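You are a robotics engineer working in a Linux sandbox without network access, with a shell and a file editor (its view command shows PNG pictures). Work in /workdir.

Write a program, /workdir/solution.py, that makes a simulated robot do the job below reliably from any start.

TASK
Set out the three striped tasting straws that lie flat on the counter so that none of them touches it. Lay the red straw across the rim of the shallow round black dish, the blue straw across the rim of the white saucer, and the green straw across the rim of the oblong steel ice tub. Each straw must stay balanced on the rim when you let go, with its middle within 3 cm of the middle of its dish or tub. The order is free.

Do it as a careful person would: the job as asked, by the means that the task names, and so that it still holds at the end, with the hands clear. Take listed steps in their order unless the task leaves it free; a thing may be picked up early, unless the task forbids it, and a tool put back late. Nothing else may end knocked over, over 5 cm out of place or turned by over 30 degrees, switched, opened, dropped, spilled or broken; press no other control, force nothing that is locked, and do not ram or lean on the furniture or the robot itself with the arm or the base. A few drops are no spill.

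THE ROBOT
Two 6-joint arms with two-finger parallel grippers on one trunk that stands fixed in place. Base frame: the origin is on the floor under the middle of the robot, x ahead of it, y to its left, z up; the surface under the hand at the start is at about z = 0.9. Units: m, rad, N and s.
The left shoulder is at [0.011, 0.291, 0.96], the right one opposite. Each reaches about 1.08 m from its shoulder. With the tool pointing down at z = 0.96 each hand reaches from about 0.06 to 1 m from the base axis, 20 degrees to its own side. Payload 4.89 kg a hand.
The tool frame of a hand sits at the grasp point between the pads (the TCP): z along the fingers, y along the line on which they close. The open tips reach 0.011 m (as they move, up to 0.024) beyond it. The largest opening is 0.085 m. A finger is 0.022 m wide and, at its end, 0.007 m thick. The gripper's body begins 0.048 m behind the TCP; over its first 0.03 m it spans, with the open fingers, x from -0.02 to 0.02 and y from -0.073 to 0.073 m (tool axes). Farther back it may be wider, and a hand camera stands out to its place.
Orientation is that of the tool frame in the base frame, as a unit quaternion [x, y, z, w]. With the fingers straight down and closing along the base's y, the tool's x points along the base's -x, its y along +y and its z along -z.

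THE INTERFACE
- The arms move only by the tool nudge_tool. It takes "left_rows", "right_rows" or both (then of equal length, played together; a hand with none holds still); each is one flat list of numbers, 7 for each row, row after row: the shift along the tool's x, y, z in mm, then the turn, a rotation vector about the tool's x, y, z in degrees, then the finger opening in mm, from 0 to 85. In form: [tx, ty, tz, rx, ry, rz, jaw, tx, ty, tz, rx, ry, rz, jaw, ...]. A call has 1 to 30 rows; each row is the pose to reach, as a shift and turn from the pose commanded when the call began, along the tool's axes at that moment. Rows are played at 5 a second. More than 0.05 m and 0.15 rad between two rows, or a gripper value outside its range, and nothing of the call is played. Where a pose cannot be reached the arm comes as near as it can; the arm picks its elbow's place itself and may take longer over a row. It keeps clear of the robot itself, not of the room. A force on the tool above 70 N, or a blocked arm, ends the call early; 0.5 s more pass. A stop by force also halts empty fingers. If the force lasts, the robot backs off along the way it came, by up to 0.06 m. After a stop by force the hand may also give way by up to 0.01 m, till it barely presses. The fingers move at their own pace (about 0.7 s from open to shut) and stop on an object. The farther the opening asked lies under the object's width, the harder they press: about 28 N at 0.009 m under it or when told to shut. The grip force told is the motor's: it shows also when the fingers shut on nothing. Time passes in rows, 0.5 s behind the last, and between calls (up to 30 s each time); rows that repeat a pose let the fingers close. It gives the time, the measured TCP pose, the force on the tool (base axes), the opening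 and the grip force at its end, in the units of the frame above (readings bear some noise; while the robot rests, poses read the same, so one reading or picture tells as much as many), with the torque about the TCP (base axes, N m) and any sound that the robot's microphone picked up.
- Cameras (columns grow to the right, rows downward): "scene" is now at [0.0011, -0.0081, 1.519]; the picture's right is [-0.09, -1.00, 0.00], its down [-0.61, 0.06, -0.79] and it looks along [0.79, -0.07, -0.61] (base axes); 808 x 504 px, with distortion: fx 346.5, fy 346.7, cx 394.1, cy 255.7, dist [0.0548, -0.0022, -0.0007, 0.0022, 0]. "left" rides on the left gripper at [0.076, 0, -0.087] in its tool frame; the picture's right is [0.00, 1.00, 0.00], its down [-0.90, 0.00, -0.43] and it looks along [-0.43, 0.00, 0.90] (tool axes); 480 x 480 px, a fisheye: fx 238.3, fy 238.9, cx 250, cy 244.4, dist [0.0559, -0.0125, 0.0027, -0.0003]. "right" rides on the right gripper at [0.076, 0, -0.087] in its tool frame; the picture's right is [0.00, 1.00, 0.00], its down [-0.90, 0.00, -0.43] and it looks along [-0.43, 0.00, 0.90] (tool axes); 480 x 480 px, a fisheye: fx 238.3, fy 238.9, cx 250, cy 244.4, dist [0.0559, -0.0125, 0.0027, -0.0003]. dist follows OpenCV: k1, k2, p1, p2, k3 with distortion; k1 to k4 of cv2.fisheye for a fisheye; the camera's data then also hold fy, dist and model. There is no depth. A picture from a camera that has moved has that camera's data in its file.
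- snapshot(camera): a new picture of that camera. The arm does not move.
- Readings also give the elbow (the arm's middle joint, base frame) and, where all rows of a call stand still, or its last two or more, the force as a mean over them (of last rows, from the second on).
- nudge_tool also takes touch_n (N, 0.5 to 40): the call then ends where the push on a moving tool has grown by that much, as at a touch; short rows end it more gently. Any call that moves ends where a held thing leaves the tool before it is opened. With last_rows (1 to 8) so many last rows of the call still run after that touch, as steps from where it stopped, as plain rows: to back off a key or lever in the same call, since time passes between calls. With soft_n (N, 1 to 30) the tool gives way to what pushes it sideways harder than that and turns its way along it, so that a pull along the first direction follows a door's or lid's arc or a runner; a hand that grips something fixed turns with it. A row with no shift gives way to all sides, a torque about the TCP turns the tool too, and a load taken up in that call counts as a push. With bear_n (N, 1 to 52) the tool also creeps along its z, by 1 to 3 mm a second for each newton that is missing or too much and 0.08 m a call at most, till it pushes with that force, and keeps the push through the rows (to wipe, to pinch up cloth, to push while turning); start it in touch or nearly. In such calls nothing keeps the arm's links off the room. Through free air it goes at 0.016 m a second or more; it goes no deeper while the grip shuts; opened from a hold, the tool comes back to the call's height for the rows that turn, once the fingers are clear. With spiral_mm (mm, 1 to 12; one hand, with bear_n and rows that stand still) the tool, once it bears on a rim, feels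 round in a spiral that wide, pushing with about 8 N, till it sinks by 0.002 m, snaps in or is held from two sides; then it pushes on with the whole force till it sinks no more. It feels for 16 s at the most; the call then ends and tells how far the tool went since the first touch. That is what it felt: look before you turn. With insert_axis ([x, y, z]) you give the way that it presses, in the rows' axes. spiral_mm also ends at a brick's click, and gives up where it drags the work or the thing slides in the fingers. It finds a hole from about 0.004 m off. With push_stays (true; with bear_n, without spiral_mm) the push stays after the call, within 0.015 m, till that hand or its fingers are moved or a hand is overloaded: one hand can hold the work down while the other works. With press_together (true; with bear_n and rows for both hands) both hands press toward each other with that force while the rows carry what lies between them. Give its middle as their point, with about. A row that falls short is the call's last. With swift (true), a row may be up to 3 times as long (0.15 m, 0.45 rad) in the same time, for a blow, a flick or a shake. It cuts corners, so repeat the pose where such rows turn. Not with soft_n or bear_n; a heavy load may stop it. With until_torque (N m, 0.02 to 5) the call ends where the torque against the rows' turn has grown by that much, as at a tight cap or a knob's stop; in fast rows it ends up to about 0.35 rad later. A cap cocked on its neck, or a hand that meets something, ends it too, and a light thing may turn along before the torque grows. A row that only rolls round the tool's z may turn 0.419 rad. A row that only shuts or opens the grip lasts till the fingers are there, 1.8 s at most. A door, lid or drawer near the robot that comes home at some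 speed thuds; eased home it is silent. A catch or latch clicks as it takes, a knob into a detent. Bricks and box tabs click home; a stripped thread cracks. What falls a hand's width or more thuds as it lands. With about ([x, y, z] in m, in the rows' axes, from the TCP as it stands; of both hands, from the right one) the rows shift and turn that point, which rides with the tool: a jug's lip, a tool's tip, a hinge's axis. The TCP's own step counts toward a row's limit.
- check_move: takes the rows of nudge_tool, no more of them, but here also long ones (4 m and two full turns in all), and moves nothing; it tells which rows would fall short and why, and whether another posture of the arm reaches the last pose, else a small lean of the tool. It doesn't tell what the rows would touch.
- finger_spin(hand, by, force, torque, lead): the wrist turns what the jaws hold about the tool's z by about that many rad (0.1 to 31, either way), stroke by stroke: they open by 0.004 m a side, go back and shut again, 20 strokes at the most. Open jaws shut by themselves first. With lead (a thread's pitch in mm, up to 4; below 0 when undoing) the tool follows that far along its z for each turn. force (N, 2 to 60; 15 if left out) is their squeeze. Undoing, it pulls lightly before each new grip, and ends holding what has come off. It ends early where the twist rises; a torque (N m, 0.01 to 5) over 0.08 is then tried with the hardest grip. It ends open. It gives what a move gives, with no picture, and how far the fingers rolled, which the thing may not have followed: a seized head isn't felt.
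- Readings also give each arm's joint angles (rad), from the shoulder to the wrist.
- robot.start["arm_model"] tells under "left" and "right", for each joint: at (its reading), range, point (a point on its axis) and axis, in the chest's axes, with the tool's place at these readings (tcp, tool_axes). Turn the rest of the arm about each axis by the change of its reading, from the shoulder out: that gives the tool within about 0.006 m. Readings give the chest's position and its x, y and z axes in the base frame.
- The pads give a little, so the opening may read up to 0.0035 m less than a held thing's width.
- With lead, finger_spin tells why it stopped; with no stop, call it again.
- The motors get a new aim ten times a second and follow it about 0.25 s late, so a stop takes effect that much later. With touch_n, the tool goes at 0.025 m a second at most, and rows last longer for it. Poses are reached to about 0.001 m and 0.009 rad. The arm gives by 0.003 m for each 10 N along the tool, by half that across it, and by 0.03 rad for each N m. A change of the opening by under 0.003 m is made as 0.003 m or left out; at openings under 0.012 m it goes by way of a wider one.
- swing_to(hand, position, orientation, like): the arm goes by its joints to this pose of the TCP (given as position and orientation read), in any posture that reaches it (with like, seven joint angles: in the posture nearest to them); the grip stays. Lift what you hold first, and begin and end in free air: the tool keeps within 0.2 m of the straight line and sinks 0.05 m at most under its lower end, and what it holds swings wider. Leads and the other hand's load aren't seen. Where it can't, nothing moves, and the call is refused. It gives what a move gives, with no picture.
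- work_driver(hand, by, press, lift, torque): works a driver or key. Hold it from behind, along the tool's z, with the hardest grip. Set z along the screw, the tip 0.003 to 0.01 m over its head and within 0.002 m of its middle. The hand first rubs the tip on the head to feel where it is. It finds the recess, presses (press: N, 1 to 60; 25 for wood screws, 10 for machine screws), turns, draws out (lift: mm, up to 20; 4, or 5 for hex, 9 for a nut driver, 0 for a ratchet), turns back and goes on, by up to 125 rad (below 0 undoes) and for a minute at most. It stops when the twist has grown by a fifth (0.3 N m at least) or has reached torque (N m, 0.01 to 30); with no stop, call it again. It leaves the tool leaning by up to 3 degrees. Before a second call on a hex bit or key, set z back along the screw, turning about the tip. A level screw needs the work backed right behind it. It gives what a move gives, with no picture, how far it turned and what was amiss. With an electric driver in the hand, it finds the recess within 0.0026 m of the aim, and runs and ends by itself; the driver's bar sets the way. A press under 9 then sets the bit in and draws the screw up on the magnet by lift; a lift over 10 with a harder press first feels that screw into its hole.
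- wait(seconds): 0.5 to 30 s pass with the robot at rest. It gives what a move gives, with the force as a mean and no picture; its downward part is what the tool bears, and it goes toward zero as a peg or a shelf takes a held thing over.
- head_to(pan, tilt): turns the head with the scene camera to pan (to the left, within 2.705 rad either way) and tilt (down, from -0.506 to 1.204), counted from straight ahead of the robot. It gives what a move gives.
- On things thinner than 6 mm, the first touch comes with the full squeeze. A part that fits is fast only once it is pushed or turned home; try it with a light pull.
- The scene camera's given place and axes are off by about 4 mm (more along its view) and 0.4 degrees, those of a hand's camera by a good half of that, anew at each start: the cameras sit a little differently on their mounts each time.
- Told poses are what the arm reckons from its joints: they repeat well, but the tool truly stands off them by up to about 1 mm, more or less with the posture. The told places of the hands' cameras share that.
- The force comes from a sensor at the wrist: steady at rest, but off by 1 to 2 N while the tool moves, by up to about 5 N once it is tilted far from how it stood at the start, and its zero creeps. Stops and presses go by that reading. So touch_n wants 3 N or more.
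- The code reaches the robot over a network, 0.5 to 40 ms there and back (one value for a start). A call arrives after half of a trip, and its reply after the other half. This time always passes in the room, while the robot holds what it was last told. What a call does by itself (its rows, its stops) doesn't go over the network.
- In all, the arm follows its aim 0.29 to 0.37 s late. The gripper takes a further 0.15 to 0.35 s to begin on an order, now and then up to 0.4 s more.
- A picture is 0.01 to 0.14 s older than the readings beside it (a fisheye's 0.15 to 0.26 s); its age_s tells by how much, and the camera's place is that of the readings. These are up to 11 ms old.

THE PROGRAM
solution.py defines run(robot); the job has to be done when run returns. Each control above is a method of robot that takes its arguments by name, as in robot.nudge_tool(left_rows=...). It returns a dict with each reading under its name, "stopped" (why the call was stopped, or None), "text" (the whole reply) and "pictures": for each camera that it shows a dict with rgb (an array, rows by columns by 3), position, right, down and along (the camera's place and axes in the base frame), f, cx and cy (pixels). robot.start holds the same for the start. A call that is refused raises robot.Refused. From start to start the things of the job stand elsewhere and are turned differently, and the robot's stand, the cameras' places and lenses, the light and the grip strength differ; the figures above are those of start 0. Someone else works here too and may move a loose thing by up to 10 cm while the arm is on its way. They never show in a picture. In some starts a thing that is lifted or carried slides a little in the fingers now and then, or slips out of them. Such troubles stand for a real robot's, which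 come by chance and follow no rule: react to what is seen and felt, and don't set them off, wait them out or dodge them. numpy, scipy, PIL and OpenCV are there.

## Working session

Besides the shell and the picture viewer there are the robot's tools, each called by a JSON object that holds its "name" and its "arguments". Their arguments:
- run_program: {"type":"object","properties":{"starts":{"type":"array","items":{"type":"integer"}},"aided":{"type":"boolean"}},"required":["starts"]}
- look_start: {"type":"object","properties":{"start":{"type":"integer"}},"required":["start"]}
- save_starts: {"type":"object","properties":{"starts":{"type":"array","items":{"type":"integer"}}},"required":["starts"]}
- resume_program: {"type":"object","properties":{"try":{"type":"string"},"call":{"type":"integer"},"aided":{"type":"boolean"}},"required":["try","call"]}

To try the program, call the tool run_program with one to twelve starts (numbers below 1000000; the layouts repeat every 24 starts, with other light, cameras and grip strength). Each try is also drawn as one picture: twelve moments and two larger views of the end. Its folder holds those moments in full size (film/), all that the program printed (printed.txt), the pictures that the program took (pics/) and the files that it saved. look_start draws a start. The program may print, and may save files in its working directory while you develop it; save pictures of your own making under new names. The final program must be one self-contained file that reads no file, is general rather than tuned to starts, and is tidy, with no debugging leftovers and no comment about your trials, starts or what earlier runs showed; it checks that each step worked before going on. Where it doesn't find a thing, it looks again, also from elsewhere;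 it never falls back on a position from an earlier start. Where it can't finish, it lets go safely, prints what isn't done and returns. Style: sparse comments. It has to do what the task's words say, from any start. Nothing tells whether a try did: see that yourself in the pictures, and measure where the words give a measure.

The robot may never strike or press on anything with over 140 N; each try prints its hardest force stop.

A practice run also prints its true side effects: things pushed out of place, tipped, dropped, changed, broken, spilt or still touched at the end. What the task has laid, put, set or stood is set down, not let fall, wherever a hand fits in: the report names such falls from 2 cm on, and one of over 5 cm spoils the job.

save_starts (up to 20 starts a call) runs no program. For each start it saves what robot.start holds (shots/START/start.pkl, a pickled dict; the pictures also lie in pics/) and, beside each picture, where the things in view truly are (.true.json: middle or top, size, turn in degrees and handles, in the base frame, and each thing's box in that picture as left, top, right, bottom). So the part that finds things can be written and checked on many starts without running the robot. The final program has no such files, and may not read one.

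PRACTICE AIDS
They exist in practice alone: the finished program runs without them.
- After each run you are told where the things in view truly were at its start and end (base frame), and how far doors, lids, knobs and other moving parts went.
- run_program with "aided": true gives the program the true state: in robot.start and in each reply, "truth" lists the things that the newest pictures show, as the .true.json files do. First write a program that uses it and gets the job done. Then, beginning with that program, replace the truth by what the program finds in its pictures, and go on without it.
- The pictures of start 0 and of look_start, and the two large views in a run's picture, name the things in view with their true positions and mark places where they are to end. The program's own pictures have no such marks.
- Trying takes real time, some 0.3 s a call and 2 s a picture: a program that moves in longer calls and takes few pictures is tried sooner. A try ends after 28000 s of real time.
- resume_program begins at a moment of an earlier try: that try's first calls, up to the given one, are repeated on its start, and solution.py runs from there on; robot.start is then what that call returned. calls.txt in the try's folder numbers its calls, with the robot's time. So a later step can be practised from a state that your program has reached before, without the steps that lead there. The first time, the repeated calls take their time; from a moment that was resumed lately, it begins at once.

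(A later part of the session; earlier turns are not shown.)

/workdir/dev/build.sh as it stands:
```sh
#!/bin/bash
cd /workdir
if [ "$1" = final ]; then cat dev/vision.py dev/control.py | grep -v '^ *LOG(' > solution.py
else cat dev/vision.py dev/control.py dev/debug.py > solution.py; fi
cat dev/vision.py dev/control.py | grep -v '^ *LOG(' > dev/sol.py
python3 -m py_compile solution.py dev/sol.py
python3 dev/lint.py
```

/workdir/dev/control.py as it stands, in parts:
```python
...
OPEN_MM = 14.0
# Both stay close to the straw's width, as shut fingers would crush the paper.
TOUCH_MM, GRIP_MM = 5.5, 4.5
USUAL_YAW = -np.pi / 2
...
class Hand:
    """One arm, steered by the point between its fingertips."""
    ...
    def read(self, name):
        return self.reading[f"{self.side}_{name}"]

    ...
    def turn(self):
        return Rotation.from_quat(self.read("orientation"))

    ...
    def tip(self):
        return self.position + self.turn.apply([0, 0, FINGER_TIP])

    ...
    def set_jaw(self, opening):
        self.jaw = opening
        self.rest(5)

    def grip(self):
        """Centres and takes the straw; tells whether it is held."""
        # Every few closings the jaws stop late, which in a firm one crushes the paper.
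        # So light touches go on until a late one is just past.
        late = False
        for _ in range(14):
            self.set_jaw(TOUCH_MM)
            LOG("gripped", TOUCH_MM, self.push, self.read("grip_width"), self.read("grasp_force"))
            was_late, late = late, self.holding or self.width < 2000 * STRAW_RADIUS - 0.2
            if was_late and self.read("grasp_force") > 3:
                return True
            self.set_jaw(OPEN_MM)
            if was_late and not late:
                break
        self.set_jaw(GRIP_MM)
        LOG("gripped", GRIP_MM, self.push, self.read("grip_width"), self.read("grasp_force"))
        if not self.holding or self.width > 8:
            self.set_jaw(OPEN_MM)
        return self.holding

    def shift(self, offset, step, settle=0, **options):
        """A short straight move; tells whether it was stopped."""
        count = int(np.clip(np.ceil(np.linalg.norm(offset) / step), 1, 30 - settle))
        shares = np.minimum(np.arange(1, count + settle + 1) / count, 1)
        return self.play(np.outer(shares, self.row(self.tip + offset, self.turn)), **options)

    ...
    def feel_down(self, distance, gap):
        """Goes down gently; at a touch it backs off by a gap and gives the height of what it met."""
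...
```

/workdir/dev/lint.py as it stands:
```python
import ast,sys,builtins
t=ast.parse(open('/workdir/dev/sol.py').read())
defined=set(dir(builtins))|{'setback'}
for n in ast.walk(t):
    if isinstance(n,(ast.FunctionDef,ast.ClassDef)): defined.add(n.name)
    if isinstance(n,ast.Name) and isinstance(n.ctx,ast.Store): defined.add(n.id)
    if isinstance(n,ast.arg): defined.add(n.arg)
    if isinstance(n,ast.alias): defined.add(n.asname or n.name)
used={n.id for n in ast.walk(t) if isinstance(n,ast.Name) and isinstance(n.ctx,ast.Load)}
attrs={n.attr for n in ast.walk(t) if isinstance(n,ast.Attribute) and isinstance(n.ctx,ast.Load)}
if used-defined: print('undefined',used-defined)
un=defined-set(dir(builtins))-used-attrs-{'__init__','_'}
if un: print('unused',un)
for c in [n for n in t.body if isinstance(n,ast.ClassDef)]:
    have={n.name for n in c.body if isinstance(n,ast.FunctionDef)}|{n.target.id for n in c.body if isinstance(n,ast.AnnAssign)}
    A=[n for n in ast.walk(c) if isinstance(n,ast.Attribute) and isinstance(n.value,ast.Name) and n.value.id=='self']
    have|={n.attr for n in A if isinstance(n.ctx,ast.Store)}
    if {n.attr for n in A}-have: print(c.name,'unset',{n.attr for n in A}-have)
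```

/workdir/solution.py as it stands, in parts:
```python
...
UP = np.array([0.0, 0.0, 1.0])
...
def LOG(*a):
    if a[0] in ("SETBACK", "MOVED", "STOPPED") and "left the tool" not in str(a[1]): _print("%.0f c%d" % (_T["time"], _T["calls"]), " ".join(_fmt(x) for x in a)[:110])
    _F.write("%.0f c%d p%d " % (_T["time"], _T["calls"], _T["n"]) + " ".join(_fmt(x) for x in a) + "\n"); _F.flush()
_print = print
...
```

{"name": "run_program", "arguments": {"starts": [4,6,9,11,13,14,18,19,38], "aided": true}}

```text
start 4: the program ran to its end; ended at 575 s after 292 calls; force stops 0; side effects: none; picture: runs/031_start4/film.png
truly, at the start (base frame, m): paper straw middle [0.548, -0.149, 0.903], turned -90.0 degrees; rimming dish middle [0.798, 0.077, 0.913], turned -66.0 degrees; paper straw middle [0.608, -0.09, 0.903], turned -90.0 degrees; saucer middle [0.75, -0.128, 0.91], turned 107.0 degrees; paper straw middle [0.492, 0.104, 0.903], turned -90.0 degrees; ice tub middle [0.591, 0.223, 0.925], turned -60.0 degrees; ice cube middle [0.552, 0.251, 0.917], turned -61.0 degrees; ice cube middle [0.574, 0.213, 0.917], turned -50.0 degrees; ice cube middle [0.587, 0.271, 0.917], turned -52.0 degrees; ice cube middle [0.608, 0.233, 0.917], turned -57.0 degrees; ice cube middle [0.595, 0.175, 0.917], turned -74.0 degrees; ice cube middle [0.63, 0.195, 0.917], turned -73.0 degrees; sugar sachet middle [0.72, 0.265, 0.939]; sweetener sachet middle [0.728, 0.265, 0.94]; sugar sachet middle [0.719, 0.312, 0.936]; sugar sachet middle [0.727, 0.312, 0.936]
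truly, at the end (base frame, m): paper straw middle [0.548, -0.149, 0.903], turned -90.0 degrees; rimming dish middle [0.798, 0.077, 0.913], turned -66.0 degrees; paper straw middle [0.608, -0.09, 0.903], turned -90.0 degrees; saucer middle [0.75, -0.128, 0.91], turned 107.0 degrees; paper straw middle [0.492, 0.104, 0.903], turned -90.0 degrees; ice tub middle [0.591, 0.223, 0.925], turned -60.0 degrees; top counter drawer middle [0.647, -0.031, 0.761], slid to 0.0 (shut 0.0, open 0.4); sponge middle [0.61, -0.4, 0.916]; ice cube middle [0.595, 0.175, 0.917], turned -74.0 degrees; ice cube middle [0.63, 0.195, 0.917], turned -73.0 degrees; ice cube middle [0.574, 0.213, 0.917], turned -50.0 degrees; stemless glass middle [0.566, 0.87, 0.959], turned -43.0 degrees; stemless glass middle [0.642, 0.702, 0.959], turned 67.0 degrees; stemless glass middle [0.64, 0.61, 0.959], turned -58.0 degrees; stemless glass middle [0.638, 0.787, 0.959], turned -168.0 degrees; ice cube middle [0.608, 0.233, 0.917], turned -57.0 degrees
truly, parts that move: kitchen scale tare button slides from 0 (shut) to 2 (open) mm: -0 at the start, -0 to -0 on the way, -0 at the end; top counter drawer slides from 0 (shut) to 400 (open) mm: 0 at the start, 0 to 0 on the way, 0 at the end
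5.10: >2.5N 7/45 max 6 | 5.25: >2.5N 7/45 max 5 | 5.02: >2.5N 11/45 max 6

start 6: the program ran to its end; ended at 580 s after 291 calls; force stops 0; side effects: none; picture: runs/031_start6/film.png
truly, at the start (base frame, m): paper straw middle [0.498, -0.128, 0.903], turned -90.0 degrees; rimming dish middle [0.851, -0.009, 0.913], turned -88.0 degrees; paper straw middle [0.577, -0.131, 0.903], turned -90.0 degrees; saucer middle [0.808, -0.319, 0.91], turned -69.0 degrees; paper straw middle [0.631, -0.118, 0.903], turned -90.0 degrees; ice tub middle [0.58, 0.108, 0.925], turned 71.0 degrees; sponge middle [0.61, -0.5, 0.916]; ice cube middle [0.561, 0.114, 0.917], turned 75.0 degrees; ice cube middle [0.547, 0.073, 0.917], turned 80.0 degrees; ice cube middle [0.575, 0.156, 0.917], turned 59.0 degrees; ice cube middle [0.599, 0.102, 0.917], turned 82.0 degrees; ice cube middle [0.585, 0.06, 0.917], turned 72.0 degrees; kitchen scale tare button middle [0.764, -0.615, 0.919], slid to -0.0 (shut 0.0, open 0.002); ice cube middle [0.613, 0.143, 0.917], turned 58.0 degrees; coaster middle [0.6, -0.68, 0.909], turned -70.0 degrees; coaster middle [0.6, -0.68, 0.903], turned -90.0 degrees
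truly, at the end (base frame, m): paper straw middle [0.498, -0.128, 0.903], turned -90.0 degrees; rimming dish middle [0.851, -0.009, 0.913], turned -88.0 degrees; paper straw middle [0.577, -0.131, 0.903], turned -90.0 degrees; saucer middle [0.808, -0.319, 0.91], turned -69.0 degrees; paper straw middle [0.631, -0.118, 0.903], turned -90.0 degrees; ice tub middle [0.58, 0.108, 0.925], turned 71.0 degrees; ice cube middle [0.547, 0.073, 0.917], turned 80.0 degrees; ice cube middle [0.585, 0.06, 0.917], turned 72.0 degrees; top counter drawer middle [0.647, -0.131, 0.761], slid to 0.0 (shut 0.0, open 0.4); ice cube middle [0.561, 0.114, 0.917], turned 75.0 degrees; ice cube middle [0.599, 0.102, 0.917], turned 82.0 degrees; ice cube middle [0.575, 0.156, 0.917], turned 59.0 degrees; ice cube middle [0.613, 0.143, 0.917], turned 58.0 degrees; stemless glass middle [0.566, 0.77, 0.959], turned -43.0 degrees; sugar sachet middle [0.72, 0.165, 0.939]; stemless glass middle [0.638, 0.687, 0.959], turned -168.0 degrees
truly, parts that move: kitchen scale tare button slides from 0 (shut) to 2 (open) mm: -0 at the start, -0 to -0 on the way, -0 at the end; top counter drawer slides from 0 (shut) to 400 (open) mm: 0 at the start, 0 to 0 on the way, 0 at the end
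5.10: >2.5N 10/45 max 6 | 5.25: >2.5N 7/45 max 6 | 5.02: >2.5N 16/45 max 7

start 9: the program ran to its end; ended at 582 s after 288 calls; force stops 0; side effects: none; picture: runs/031_start9/film.png
truly, at the start (base frame, m): paper straw middle [0.484, -0.156, 0.903], turned -90.0 degrees; rimming dish middle [0.775, -0.099, 0.913], turned 81.0 degrees; paper straw middle [0.556, -0.248, 0.903], turned -90.0 degrees; saucer middle [0.886, -0.316, 0.91], turned -18.0 degrees; paper straw middle [0.574, -0.205, 0.903], turned -90.0 degrees; ice tub middle [0.578, 0.159, 0.925], turned 1.0 degrees; ice cube middle [0.535, 0.138, 0.917], turned 1.0 degrees; ice cube middle [0.578, 0.139, 0.917], turned 12.0 degrees; ice cube middle [0.534, 0.178, 0.917], turned 9.0 degrees; ice cube middle [0.578, 0.179, 0.917], turned 5.0 degrees; ice cube middle [0.622, 0.14, 0.917], turned -13.0 degrees; ice cube middle [0.621, 0.18, 0.917], turned -11.0 degrees; sugar sachet middle [0.72, 0.165, 0.939]; sweetener sachet middle [0.728, 0.165, 0.94]; sugar sachet middle [0.719, 0.212, 0.936]; sugar sachet middle [0.727, 0.212, 0.936]
truly, at the end (base frame, m): paper straw middle [0.484, -0.156, 0.903], turned -90.0 degrees; rimming dish middle [0.775, -0.099, 0.913], turned 81.0 degrees; paper straw middle [0.554, -0.248, 0.903], turned -91.0 degrees; saucer middle [0.886, -0.316, 0.91], turned -18.0 degrees; paper straw middle [0.574, -0.205, 0.903], turned -90.0 degrees; ice tub middle [0.578, 0.159, 0.925], turned 1.0 degrees; top counter drawer middle [0.647, -0.131, 0.761], slid to 0.0 (shut 0.0, open 0.4); sponge middle [0.61, -0.5, 0.916]; stemless glass middle [0.566, 0.77, 0.959], turned -43.0 degrees; stemless glass middle [0.638, 0.687, 0.959], turned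 -168.0 degrees; stemless glass middle [0.642, 0.602, 0.959], turned 67.0 degrees; ice cube middle [0.535, 0.138, 0.917], turned 1.0 degrees; ice cube middle [0.578, 0.139, 0.917], turned 12.0 degrees; ice cube middle [0.622, 0.14, 0.917], turned -13.0 degrees; stemless glass middle [0.65, 0.782, 0.959], turned 4.0 degrees; stemless glass middle [0.64, 0.51, 0.959], turned -58.0 degrees
truly, parts that move: kitchen scale tare button slides from 0 (shut) to 2 (open) mm: -0 at the start, -0 to -0 on the way, -0 at the end; top counter drawer slides from 0 (shut) to 400 (open) mm: 0 at the start, 0 to 0 on the way, 0 at the end
5.10: >2.5N 11/45 max 5 | 5.25: >2.5N 7/45 max 5 | 5.02: >2.5N 15/45 max 6

start 11: the program ran to its end; ended at 568 s after 293 calls; force stops 0; side effects: none; picture: runs/031_start11/film.png
truly, at the start (base frame, m): paper straw middle [0.484, -0.117, 0.903], turned -90.0 degrees; rimming dish middle [0.831, 0.069, 0.913], turned -163.0 degrees; paper straw middle [0.512, -0.132, 0.903], turned -90.0 degrees; saucer middle [0.757, -0.261, 0.91], turned 134.0 degrees; paper straw middle [0.592, -0.268, 0.903], turned -90.0 degrees; ice tub middle [0.523, 0.143, 0.925], turned 153.0 degrees; sponge middle [0.61, -0.45, 0.916]; ice cube middle [0.475, 0.145, 0.917], turned 141.0 degrees; ice cube middle [0.514, 0.125, 0.917], turned 156.0 degrees; ice cube middle [0.493, 0.181, 0.917], turned 139.0 degrees; ice cube middle [0.532, 0.161, 0.917], turned 163.0 degrees; ice cube middle [0.553, 0.105, 0.917], turned 161.0 degrees; ice cube middle [0.571, 0.141, 0.917], turned 153.0 degrees; kitchen scale tare button middle [0.764, -0.565, 0.919], slid to -0.0 (shut 0.0, open 0.002); coaster middle [0.6, -0.63, 0.909],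 turned -70.0 degrees; coaster middle [0.6, -0.63, 0.903], turned -90.0 degrees
truly, at the end (base frame, m): paper straw middle [0.484, -0.117, 0.903], turned -90.0 degrees; rimming dish middle [0.831, 0.069, 0.913], turned -163.0 degrees; paper straw middle [0.512, -0.132, 0.903], turned -90.0 degrees; saucer middle [0.757, -0.261, 0.91], turned 134.0 degrees; paper straw middle [0.592, -0.268, 0.903], turned -90.0 degrees; ice tub middle [0.523, 0.143, 0.925], turned 153.0 degrees; ice cube middle [0.553, 0.105, 0.917], turned 161.0 degrees; top counter drawer middle [0.647, -0.081, 0.761], slid to 0.0 (shut 0.0, open 0.4); ice cube middle [0.514, 0.125, 0.917], turned 156.0 degrees; ice cube middle [0.475, 0.145, 0.917], turned 141.0 degrees; ice cube middle [0.571, 0.141, 0.917], turned 153.0 degrees; ice cube middle [0.532, 0.161, 0.917], turned 163.0 degrees; ice cube middle [0.493, 0.181, 0.917], turned 139.0 degrees; stemless glass middle [0.566, 0.82, 0.959], turned -43.0 degrees; sponge middle [0.61, -0.45, 0.916]; stemless glass middle [0.638, 0.737, 0.959], turned -168.0 degrees
truly, parts that move: kitchen scale tare button slides from 0 (shut) to 2 (open) mm: -0 at the start, -0 to -0 on the way, -0 at the end; top counter drawer slides from 0 (shut) to 400 (open) mm: 0 at the start, 0 to 0 on the way, 0 at the end
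5.10: >2.5N 14/45 max 4 | 5.25: >2.5N 6/45 max 3 | 5.02: >2.5N 44/45 max 4

start 13: the program ran to its end; ended at 595 s after 290 calls; force stops 0; side effects: none; picture: runs/031_start13/film.png
truly, at the start (base frame, m): paper straw middle [0.504, -0.057, 0.903], turned -90.0 degrees; rimming dish middle [0.777, -0.008, 0.913], turned -22.0 degrees; paper straw middle [0.626, -0.036, 0.903], turned -90.0 degrees; saucer middle [0.682, -0.288, 0.91], turned -179.0 degrees; paper straw middle [0.525, -0.246, 0.903], turned -90.0 degrees; ice tub middle [0.576, 0.179, 0.925], turned 7.0 degrees; sponge middle [0.61, -0.5, 0.916]; ice cube middle [0.535, 0.154, 0.917], turned 7.0 degrees; ice cube middle [0.53, 0.194, 0.917], turned 15.0 degrees; ice cube middle [0.578, 0.159, 0.917], turned 17.0 degrees; ice cube middle [0.574, 0.199, 0.917], turned 10.0 degrees; ice cube middle [0.622, 0.164, 0.917], turned -7.0 degrees; ice cube middle [0.617, 0.204, 0.917], turned -6.0 degrees; kitchen scale tare button middle [0.764, -0.615, 0.919], slid to -0.0 (shut 0.0, open 0.002); sugar sachet middle [0.72, 0.165, 0.939]; sweetener sachet middle [0.728, 0.165, 0.94]
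truly, at the end (base frame, m): paper straw middle [0.504, -0.057, 0.903], turned -90.0 degrees; rimming dish middle [0.777, -0.008, 0.913], turned -22.0 degrees; paper straw middle [0.626, -0.036, 0.903], turned -90.0 degrees; saucer middle [0.682, -0.288, 0.91], turned -179.0 degrees; paper straw middle [0.525, -0.246, 0.903], turned -90.0 degrees; ice tub middle [0.576, 0.179, 0.925], turned 7.0 degrees; ice cube middle [0.535, 0.154, 0.917], turned 7.0 degrees; top counter drawer middle [0.647, -0.131, 0.761], slid to 0.0 (shut 0.0, open 0.4); ice cube middle [0.578, 0.159, 0.917], turned 17.0 degrees; ice cube middle [0.622, 0.164, 0.917], turned -7.0 degrees; ice cube middle [0.53, 0.194, 0.917], turned 15.0 degrees; ice cube middle [0.574, 0.199, 0.917], turned 10.0 degrees; ice cube middle [0.617, 0.204, 0.917], turned -6.0 degrees; sugar sachet middle [0.72, 0.165, 0.939]; sweetener sachet middle [0.728, 0.165, 0.94]; stemless glass middle [0.566, 0.77, 0.959], turned -43.0 degrees
truly, parts that move: kitchen scale tare button slides from 0 (shut) to 2 (open) mm: -0 at the start, -0 to -0 on the way, -0 at the end; top counter drawer slides from 0 (shut) to 400 (open) mm: 0 at the start, 0 to 0 on the way, 0 at the end
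5.10: >2.5N 1/45 max 5 | 5.25: >2.5N 0/45 max 1 | 5.02: >2.5N 0/45 max 1

start 14: the program ran to its end; ended at 592 s after 294 calls; force stops 0; side effects: none; picture: runs/031_start14/film.png
truly, at the start (base frame, m): paper straw middle [0.492, 0.082, 0.903], turned -90.0 degrees; rimming dish middle [0.854, 0.116, 0.913], turned 165.0 degrees; paper straw middle [0.553, 0.031, 0.903], turned -90.0 degrees; saucer middle [0.768, -0.152, 0.91], turned -109.0 degrees; paper straw middle [0.638, -0.214, 0.903], turned -90.0 degrees; ice tub middle [0.591, 0.229, 0.925], turned -174.0 degrees; ice cube middle [0.545, 0.244, 0.917], turned 172.0 degrees; ice cube middle [0.549, 0.205, 0.917], turned 173.0 degrees; ice cube middle [0.589, 0.249, 0.917], turned -164.0 degrees; ice cube middle [0.593, 0.209, 0.917], turned -171.0 degrees; ice cube middle [0.633, 0.253, 0.917], turned -174.0 degrees; ice cube middle [0.637, 0.213, 0.917], turned -166.0 degrees; sponge middle [0.61, -0.4, 0.916]; sugar sachet middle [0.72, 0.265, 0.939]; sweetener sachet middle [0.728, 0.265, 0.94]; sugar sachet middle [0.719, 0.312, 0.936]
truly, at the end (base frame, m): paper straw middle [0.492, 0.082, 0.903], turned -90.0 degrees; rimming dish middle [0.854, 0.116, 0.913], turned 165.0 degrees; paper straw middle [0.553, 0.031, 0.903], turned -90.0 degrees; saucer middle [0.768, -0.152, 0.91], turned -109.0 degrees; paper straw middle [0.638, -0.214, 0.903], turned -90.0 degrees; ice tub middle [0.591, 0.229, 0.925], turned -174.0 degrees; ice cube middle [0.549, 0.205, 0.917], turned 173.0 degrees; ice cube middle [0.593, 0.209, 0.917], turned -171.0 degrees; ice cube middle [0.545, 0.244, 0.917], turned 172.0 degrees; ice cube middle [0.589, 0.249, 0.917],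 turned -164.0 degrees; ice cube middle [0.637, 0.213, 0.917], turned -166.0 degrees; ice cube middle [0.633, 0.253, 0.917], turned -174.0 degrees; top counter drawer middle [0.647, -0.031, 0.761], slid to 0.0 (shut 0.0, open 0.4); sugar sachet middle [0.72, 0.265, 0.939]; sweetener sachet middle [0.728, 0.265, 0.94]; sugar sachet middle [0.719, 0.312, 0.936]
truly, parts that move: kitchen scale tare button slides from 0 (shut) to 2 (open) mm: -0 at the start, -0 to -0 on the way, -0 at the end; top counter drawer slides from 0 (shut) to 400 (open) mm: 0 at the start, 0 to 0 on the way, 0 at the end
5.10: >2.5N 6/45 max 4 | 5.25: >2.5N 6/45 max 4 | 5.02: >2.5N 9/45 max 5

start 18: the program ran to its end; ended at 595 s after 288 calls; force stops 0; side effects: none; picture: runs/031_start18/film.png
truly, at the start (base frame, m): paper straw middle [0.462, -0.006, 0.903], turned -90.0 degrees; rimming dish middle [0.705, 0.006, 0.913], turned -83.0 degrees; paper straw middle [0.529, 0.023, 0.903], turned -90.0 degrees; saucer middle [0.601, -0.236, 0.91], turned 16.0 degrees; paper straw middle [0.437, -0.161, 0.903], turned -90.0 degrees; ice tub middle [0.469, 0.247, 0.925], turned -90.0 degrees; ice cube middle [0.489, 0.203, 0.917], turned -103.0 degrees; ice cube middle [0.489, 0.247, 0.917], turned -87.0 degrees; ice cube middle [0.449, 0.203, 0.917], turned -104.0 degrees; sugar sachet middle [0.67, 0.215, 0.939]; ice cube middle [0.449, 0.247, 0.917], turned -80.0 degrees; sweetener sachet middle [0.678, 0.215, 0.94]; ice cube middle [0.489, 0.291, 0.917], turned -82.0 degrees; sugar sachet middle [0.669, 0.262, 0.936]; ice cube middle [0.449, 0.291, 0.917], turned -90.0 degrees; sugar sachet middle [0.678, 0.262, 0.936]
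truly, at the end (base frame, m): paper straw middle [0.462, -0.006, 0.903], turned -90.0 degrees; rimming dish middle [0.705, 0.006, 0.913], turned -83.0 degrees; paper straw middle [0.529, 0.023, 0.903], turned -90.0 degrees; saucer middle [0.601, -0.236, 0.91], turned 16.0 degrees; paper straw middle [0.437, -0.161, 0.903], turned -90.0 degrees; ice tub middle [0.469, 0.247, 0.925], turned -90.0 degrees; ice cube middle [0.449, 0.203, 0.917], turned -104.0 degrees; ice cube middle [0.489, 0.203, 0.917], turned -103.0 degrees; top counter drawer middle [0.597, -0.081, 0.761], slid to 0.0 (shut 0.0, open 0.4); ice cube middle [0.449, 0.247, 0.917], turned -80.0 degrees; ice cube middle [0.489, 0.247, 0.917], turned -87.0 degrees; ice cube middle [0.449, 0.291, 0.917], turned -90.0 degrees; ice cube middle [0.489, 0.291, 0.917], turned -82.0 degrees; sugar sachet middle [0.67, 0.215, 0.939]; sweetener sachet middle [0.678, 0.215, 0.94]; stemless glass middle [0.516, 0.82, 0.959], turned -43.0 degrees
truly, parts that move: kitchen scale tare button slides from 0 (shut) to 2 (open) mm: -0 at the start, -0 to -0 on the way, -0 at the end; top counter drawer slides from 0 (shut) to 400 (open) mm: 0 at the start, 0 to 0 on the way, 0 at the end
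5.10: >2.5N 1/45 max 4 | 5.25: >2.5N 0/45 max 1 | 5.02: >2.5N 0/45 max 1

start 19: the program ran to its end; ended at 583 s after 292 calls; force stops 0; side effects: none; picture: runs/031_start19/film.png
truly, at the start (base frame, m): paper straw middle [0.517, -0.167, 0.903], turned -90.0 degrees; rimming dish middle [0.809, 0.003, 0.913], turned 145.0 degrees; paper straw middle [0.487, -0.088, 0.903], turned -90.0 degrees; saucer middle [0.679, -0.25, 0.91], turned 48.0 degrees; paper straw middle [0.555, 0.059, 0.903], turned -90.0 degrees; ice tub middle [0.491, 0.258, 0.925], turned 131.0 degrees; ice cube middle [0.505, 0.212, 0.917], turned 139.0 degrees; ice cube middle [0.535, 0.238, 0.917], turned 131.0 degrees; ice cube middle [0.476, 0.245, 0.917], turned 134.0 degrees; ice cube middle [0.506, 0.271, 0.917], turned 142.0 degrees; sugar sachet middle [0.67, 0.215, 0.939]; sweetener sachet middle [0.678, 0.215, 0.94]; ice cube middle [0.447, 0.278, 0.917], turned 119.0 degrees; ice cube middle [0.477, 0.304, 0.917], turned 117.0 degrees; sugar sachet middle [0.669, 0.262, 0.936]; sugar sachet middle [0.678, 0.262, 0.936]
truly, at the end (base frame, m): paper straw middle [0.517, -0.167, 0.903], turned -90.0 degrees; rimming dish middle [0.809, 0.003, 0.913], turned 145.0 degrees; paper straw middle [0.487, -0.088, 0.903], turned -90.0 degrees; saucer middle [0.679, -0.25, 0.91], turned 48.0 degrees; paper straw middle [0.555, 0.059, 0.903], turned -90.0 degrees; ice tub middle [0.491, 0.258, 0.925], turned 131.0 degrees; top counter drawer middle [0.597, -0.081, 0.761], slid to 0.0 (shut 0.0, open 0.4); sponge middle [0.56, -0.45, 0.916]; stemless glass middle [0.516, 0.82, 0.959], turned -43.0 degrees; stemless glass middle [0.593, 0.651, 0.959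], turned 67.0 degrees; stemless glass middle [0.588, 0.737, 0.959], turned -168.0 degrees; stemless glass middle [0.59, 0.56, 0.959], turned -58.0 degrees; stemless glass middle [0.6, 0.832, 0.959], turned 4.0 degrees; ice cube middle [0.505, 0.212, 0.917], turned 139.0 degrees; stemless glass middle [0.595, 0.473, 0.959], turned 177.0 degrees; stemless glass middle [0.676, 0.654, 0.959], turned 114.0 degrees
truly, parts that move: top counter drawer slides from 0 (shut) to 400 (open) mm: 0 at the start, 0 to 0 on the way, 0 at the end; kitchen scale tare button slides from 0 (shut) to 2 (open) mm: -0 at the start, -0 to -0 on the way, -0 at the end
5.10: >2.5N 4/45 max 5 | 5.25: >2.5N 5/45 max 4 | 5.02: >2.5N 3/45 max 5

start 38: the program ran to its end; ended at 587 s after 295 calls; force stops 0; side effects: none; picture: runs/031_start38/film.png
truly, at the start (base frame, m): paper straw middle [0.492, 0.082, 0.903], turned -90.0 degrees; rimming dish middle [0.854, 0.116, 0.913], turned 165.0 degrees; paper straw middle [0.553, 0.031, 0.903], turned -90.0 degrees; saucer middle [0.768, -0.152, 0.91], turned -109.0 degrees; paper straw middle [0.638, -0.214, 0.903], turned -90.0 degrees; ice tub middle [0.591, 0.229, 0.925], turned -174.0 degrees; ice cube middle [0.545, 0.244, 0.917], turned 172.0 degrees; ice cube middle [0.589, 0.249, 0.917], turned -164.0 degrees; ice cube middle [0.549, 0.205, 0.917], turned 173.0 degrees; ice cube middle [0.593, 0.209, 0.917], turned -171.0 degrees; ice cube middle [0.633, 0.253, 0.917], turned -174.0 degrees; ice cube middle [0.637, 0.213, 0.917], turned -166.0 degrees; sugar sachet middle [0.72, 0.265, 0.939]; sweetener sachet middle [0.728, 0.265, 0.94]; sugar sachet middle [0.719, 0.312, 0.936]; sugar sachet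 middle [0.728, 0.312, 0.936]
truly, at the end (base frame, m): paper straw middle [0.492, 0.082, 0.903], turned -90.0 degrees; rimming dish middle [0.854, 0.116, 0.913], turned 165.0 degrees; paper straw middle [0.553, 0.031, 0.903], turned -90.0 degrees; saucer middle [0.768, -0.152, 0.91], turned -109.0 degrees; paper straw middle [0.638, -0.214, 0.903], turned -90.0 degrees; ice tub middle [0.591, 0.229, 0.925], turned -174.0 degrees; ice cube middle [0.549, 0.205, 0.917], turned 173.0 degrees; ice cube middle [0.593, 0.209, 0.917], turned -171.0 degrees; ice cube middle [0.545, 0.244, 0.917], turned 172.0 degrees; ice cube middle [0.589, 0.249, 0.917], turned -164.0 degrees; ice cube middle [0.637, 0.213, 0.917], turned -166.0 degrees; ice cube middle [0.633, 0.253, 0.917], turned -174.0 degrees; top counter drawer middle [0.647, -0.031, 0.761], slid to 0.0 (shut 0.0, open 0.4); sugar sachet middle [0.72, 0.265, 0.939]; sweetener sachet middle [0.728, 0.265, 0.94]; sugar sachet middle [0.719, 0.312, 0.936]
truly, parts that move: kitchen scale tare button slides from 0 (shut) to 2 (open) mm: -0 at the start, -0 to -0 on the way, -0 at the end; top counter drawer slides from 0 (shut) to 400 (open) mm: 0 at the start, 0 to 0 on the way, 0 at the end
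5.10: >2.5N 12/45 max 7 | 5.25: >2.5N 9/45 max 6 | 5.02: >2.5N 22/45 max 7
```

```bash
cd /workdir && for s in 13 18 19 14 4; do echo "== $s"; grep GENTLE runs/031_start$s/log.txt | grep -v ' 5.2500' | cut -d' ' -f5- ; done; head -c 900 runs/014_start13/printed.txt
```

```text
== 13
5.1000 56/4.6 59 59 59 59 56 56 59 59 59 59 56 56 59 59 59 59 56 56 59 59 59 59 56 56 59 59 59 59 56 56 59 59 59 59 56 56 59 59 59 59 56 56 59 59
5.0200 56 59 59 59 59 56 56 59 59 59 59 56 56 59 59 59 59 56 56 59 59 59 59 56 56 59 59 59 59 56 56 59 59 59 59 56 56 59 59 59 59 56 56 59 59
== 18
5.1000 56/4.0 60 60 56 56 60 60 60 56 56 60 60 60 56 56 60 60 60 56 56 60 60 60 56 56 60 60 60 56 56 60 60 60 56 56 60 60 60 56 56 60 60 60 56 56
5.0200 60 60 60 56 56 60 60 60 56 56 60 60 60 56 56 60 60 60 56 56 60 60 60 56 56 60 60 60 56 56 60 60 60 56 56 60 60 60 56 56 60 60 60 56 56
== 19
5.1000 59/1.6 59 59 59 51/4.9 59 59 59 59 55 55 59 59 59 55 55 59 59 59 59 59 55 55 59 59 59 59 51/4.9 59 59 59 55 55 59 59 59 59 59 51/4.9 59 59 59 51/4.8 59 59
5.0200 59 51/4.9 59 59 59 59 59 55 55 59 59 51/4.6 59 59 59 59 59 55 55 59 59 59 59 55 55 59 59 59 59 59 59 59 59 59 59 59 59 51/5.4 59 59 59 59 55 55 59
== 14
5.1000 61/2.1 61 61 61 61 61 53/4.2 61 61 61 61 61 61 53/4.0 61 61 61 61 61 61 53/3.6 61 61 61 61 61 61 53/3.5 61 61 61 61 61 61 53/4.3 61 61 61 61 61 61 53/4.3 61 61 61
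5.0200 61 61 61 61 53/4.5 61 61 61 61 53/4.9 61 61 61 61 53/4.6 61 61 61 61 53/4.5 61 61 61 61 53/4.4 61 61 61 61 53/4.8 61 61 61 61 53/4.7 61 61 61 61 53/4.4 61 61 61 61 53/4.7
== 4
5.1000 56/5.8 59 59 56 56 59 59 59 59 59 53/4.9 59 59 59 59 59 53/5.2 59 59 59 59 59 53/5.1 59 59 59 59 59 53/5.6 59 59 59 59 59 53/5.0 59 59 59 59 59 53/5.2 59 59 59 59
5.0200 59 59 59 53/6.2 59 59 59 53/5.9 59 59 59 53/5.7 59 59 59 53/6.3 59 59 59 53/5.5 59 59 59 53/6.2 59 59 59 53/6.4 59 59 59 53/6.5 59 59 59 53/5.6 59 59 59 53/5.8 59 59 59 53/5.8 59
first 140
14 4.5 45(143) 48(140) 39(140) 39(140) 36(137) 36(137) 53(143) 48(137) 53(143) 48(137) 36(143) 53(140) 45(143) 45(137)
24 14.5 143(235) 143(235) 143(235) 143(235) 143(235) 143(235) 143(235) 143(235)
40 30.5 305(403) 305(403) 305(403) 305(403) 305(403) 305(403) 305(403) 305(403)
20 4.5 53(204) 45(196) 53(199) 45(204) 48(196) 36(196) 56(204) 48(199) 39(199) 39(199)
40 4.5 36(395) 36(403) 48(400) 39(400) 39(400) 45(403) 48(395) 36(403) 53(400) 39(400)
12 4.5 45(123) 48(115) 36(115) 53(123) 48(115) 53(123) 48(115) 36(115) 53(120) 45(123)
14 9 87(140) 81(140) 81(140) 84(143) 87(140) 95(137) 95(137) 92(143)
48>48>48 36>36>36 56>56>56 48>48>48 39>39>39 39>39>39 39>39>39 39>39>39 36>36>36 36>36>36 53>53>53 48>48>48 36>36>36 36>36>36 [1.6 2.6 3.6]
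```

```bash
cd /workdir && cp dev/control.py dev/control_v3.py && python3 - <<'EOF'
import re
s = open('dev/control.py').read()
a, b = s.index("    def grip(self):"), s.index("    def shift(self, offset")
s = s[:a] + '''    def grip(self):
        """Centres the straw with a touch, then closes a little farther each time; tells whether a hold was felt."""
        for opening in np.linspace(TOUCH_MM, TIGHTEST_MM, 16):
            self.set_jaw(opening)
            LOG("gripped", opening, self.push, self.read("grip_width"), self.read("grasp_force"))
            if opening < TOUCH_MM and self.read("grasp_force") > 2.5 and self.width < 8:
                return True
            self.set_jaw(OPEN_MM)
        return False

''' + s[b:]
s = s.replace("TOUCH_MM, GRIP_MM = 5.5, 4.5", "TOUCH_MM, TIGHTEST_MM = 5.5, 4.5")
assert "GRIP_MM" not in s
open('dev/control.py', 'w').write(s)
EOF
cat > dev/exp_ladder.py <<'EOF'

_plain_grip = Hand.grip
def _grip(self):
    rng = np.random.default_rng(int(self.tip[0] * 1e6))
    res = []
    for n in range(45):
        ok = _plain_grip(self)
        res.append((ok, self.jaw, self.read("grasp_force")))
        LOG("LADDER", *res[-1], self.width)
        if res[-1][2] > 12: break
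        self.set_jaw(OPEN_MM)
        self.shift(0.008 * UP + self.turn.apply([0, rng.uniform(0, 0.0012) * (-1) ** n, 0]), 0.004)
        self.feel_down(0.013, 0.0002)
    r = np.array(res, float); g = r[r[:, 0] > 0]
    _print("held %d/%d; asked %.2f..%.2f; force %.1f..%.1f" % (len(g), len(r), g[:, 1].min(), g[:, 1].max(), g[:, 2].min(), g[:, 2].max()))
    raise SystemExit
Hand.grip = _grip
EOF
dev/build.sh && cat dev/exp_ladder.py >> solution.py && python3 -m py_compile solution.py
```

```text
(no output)
```

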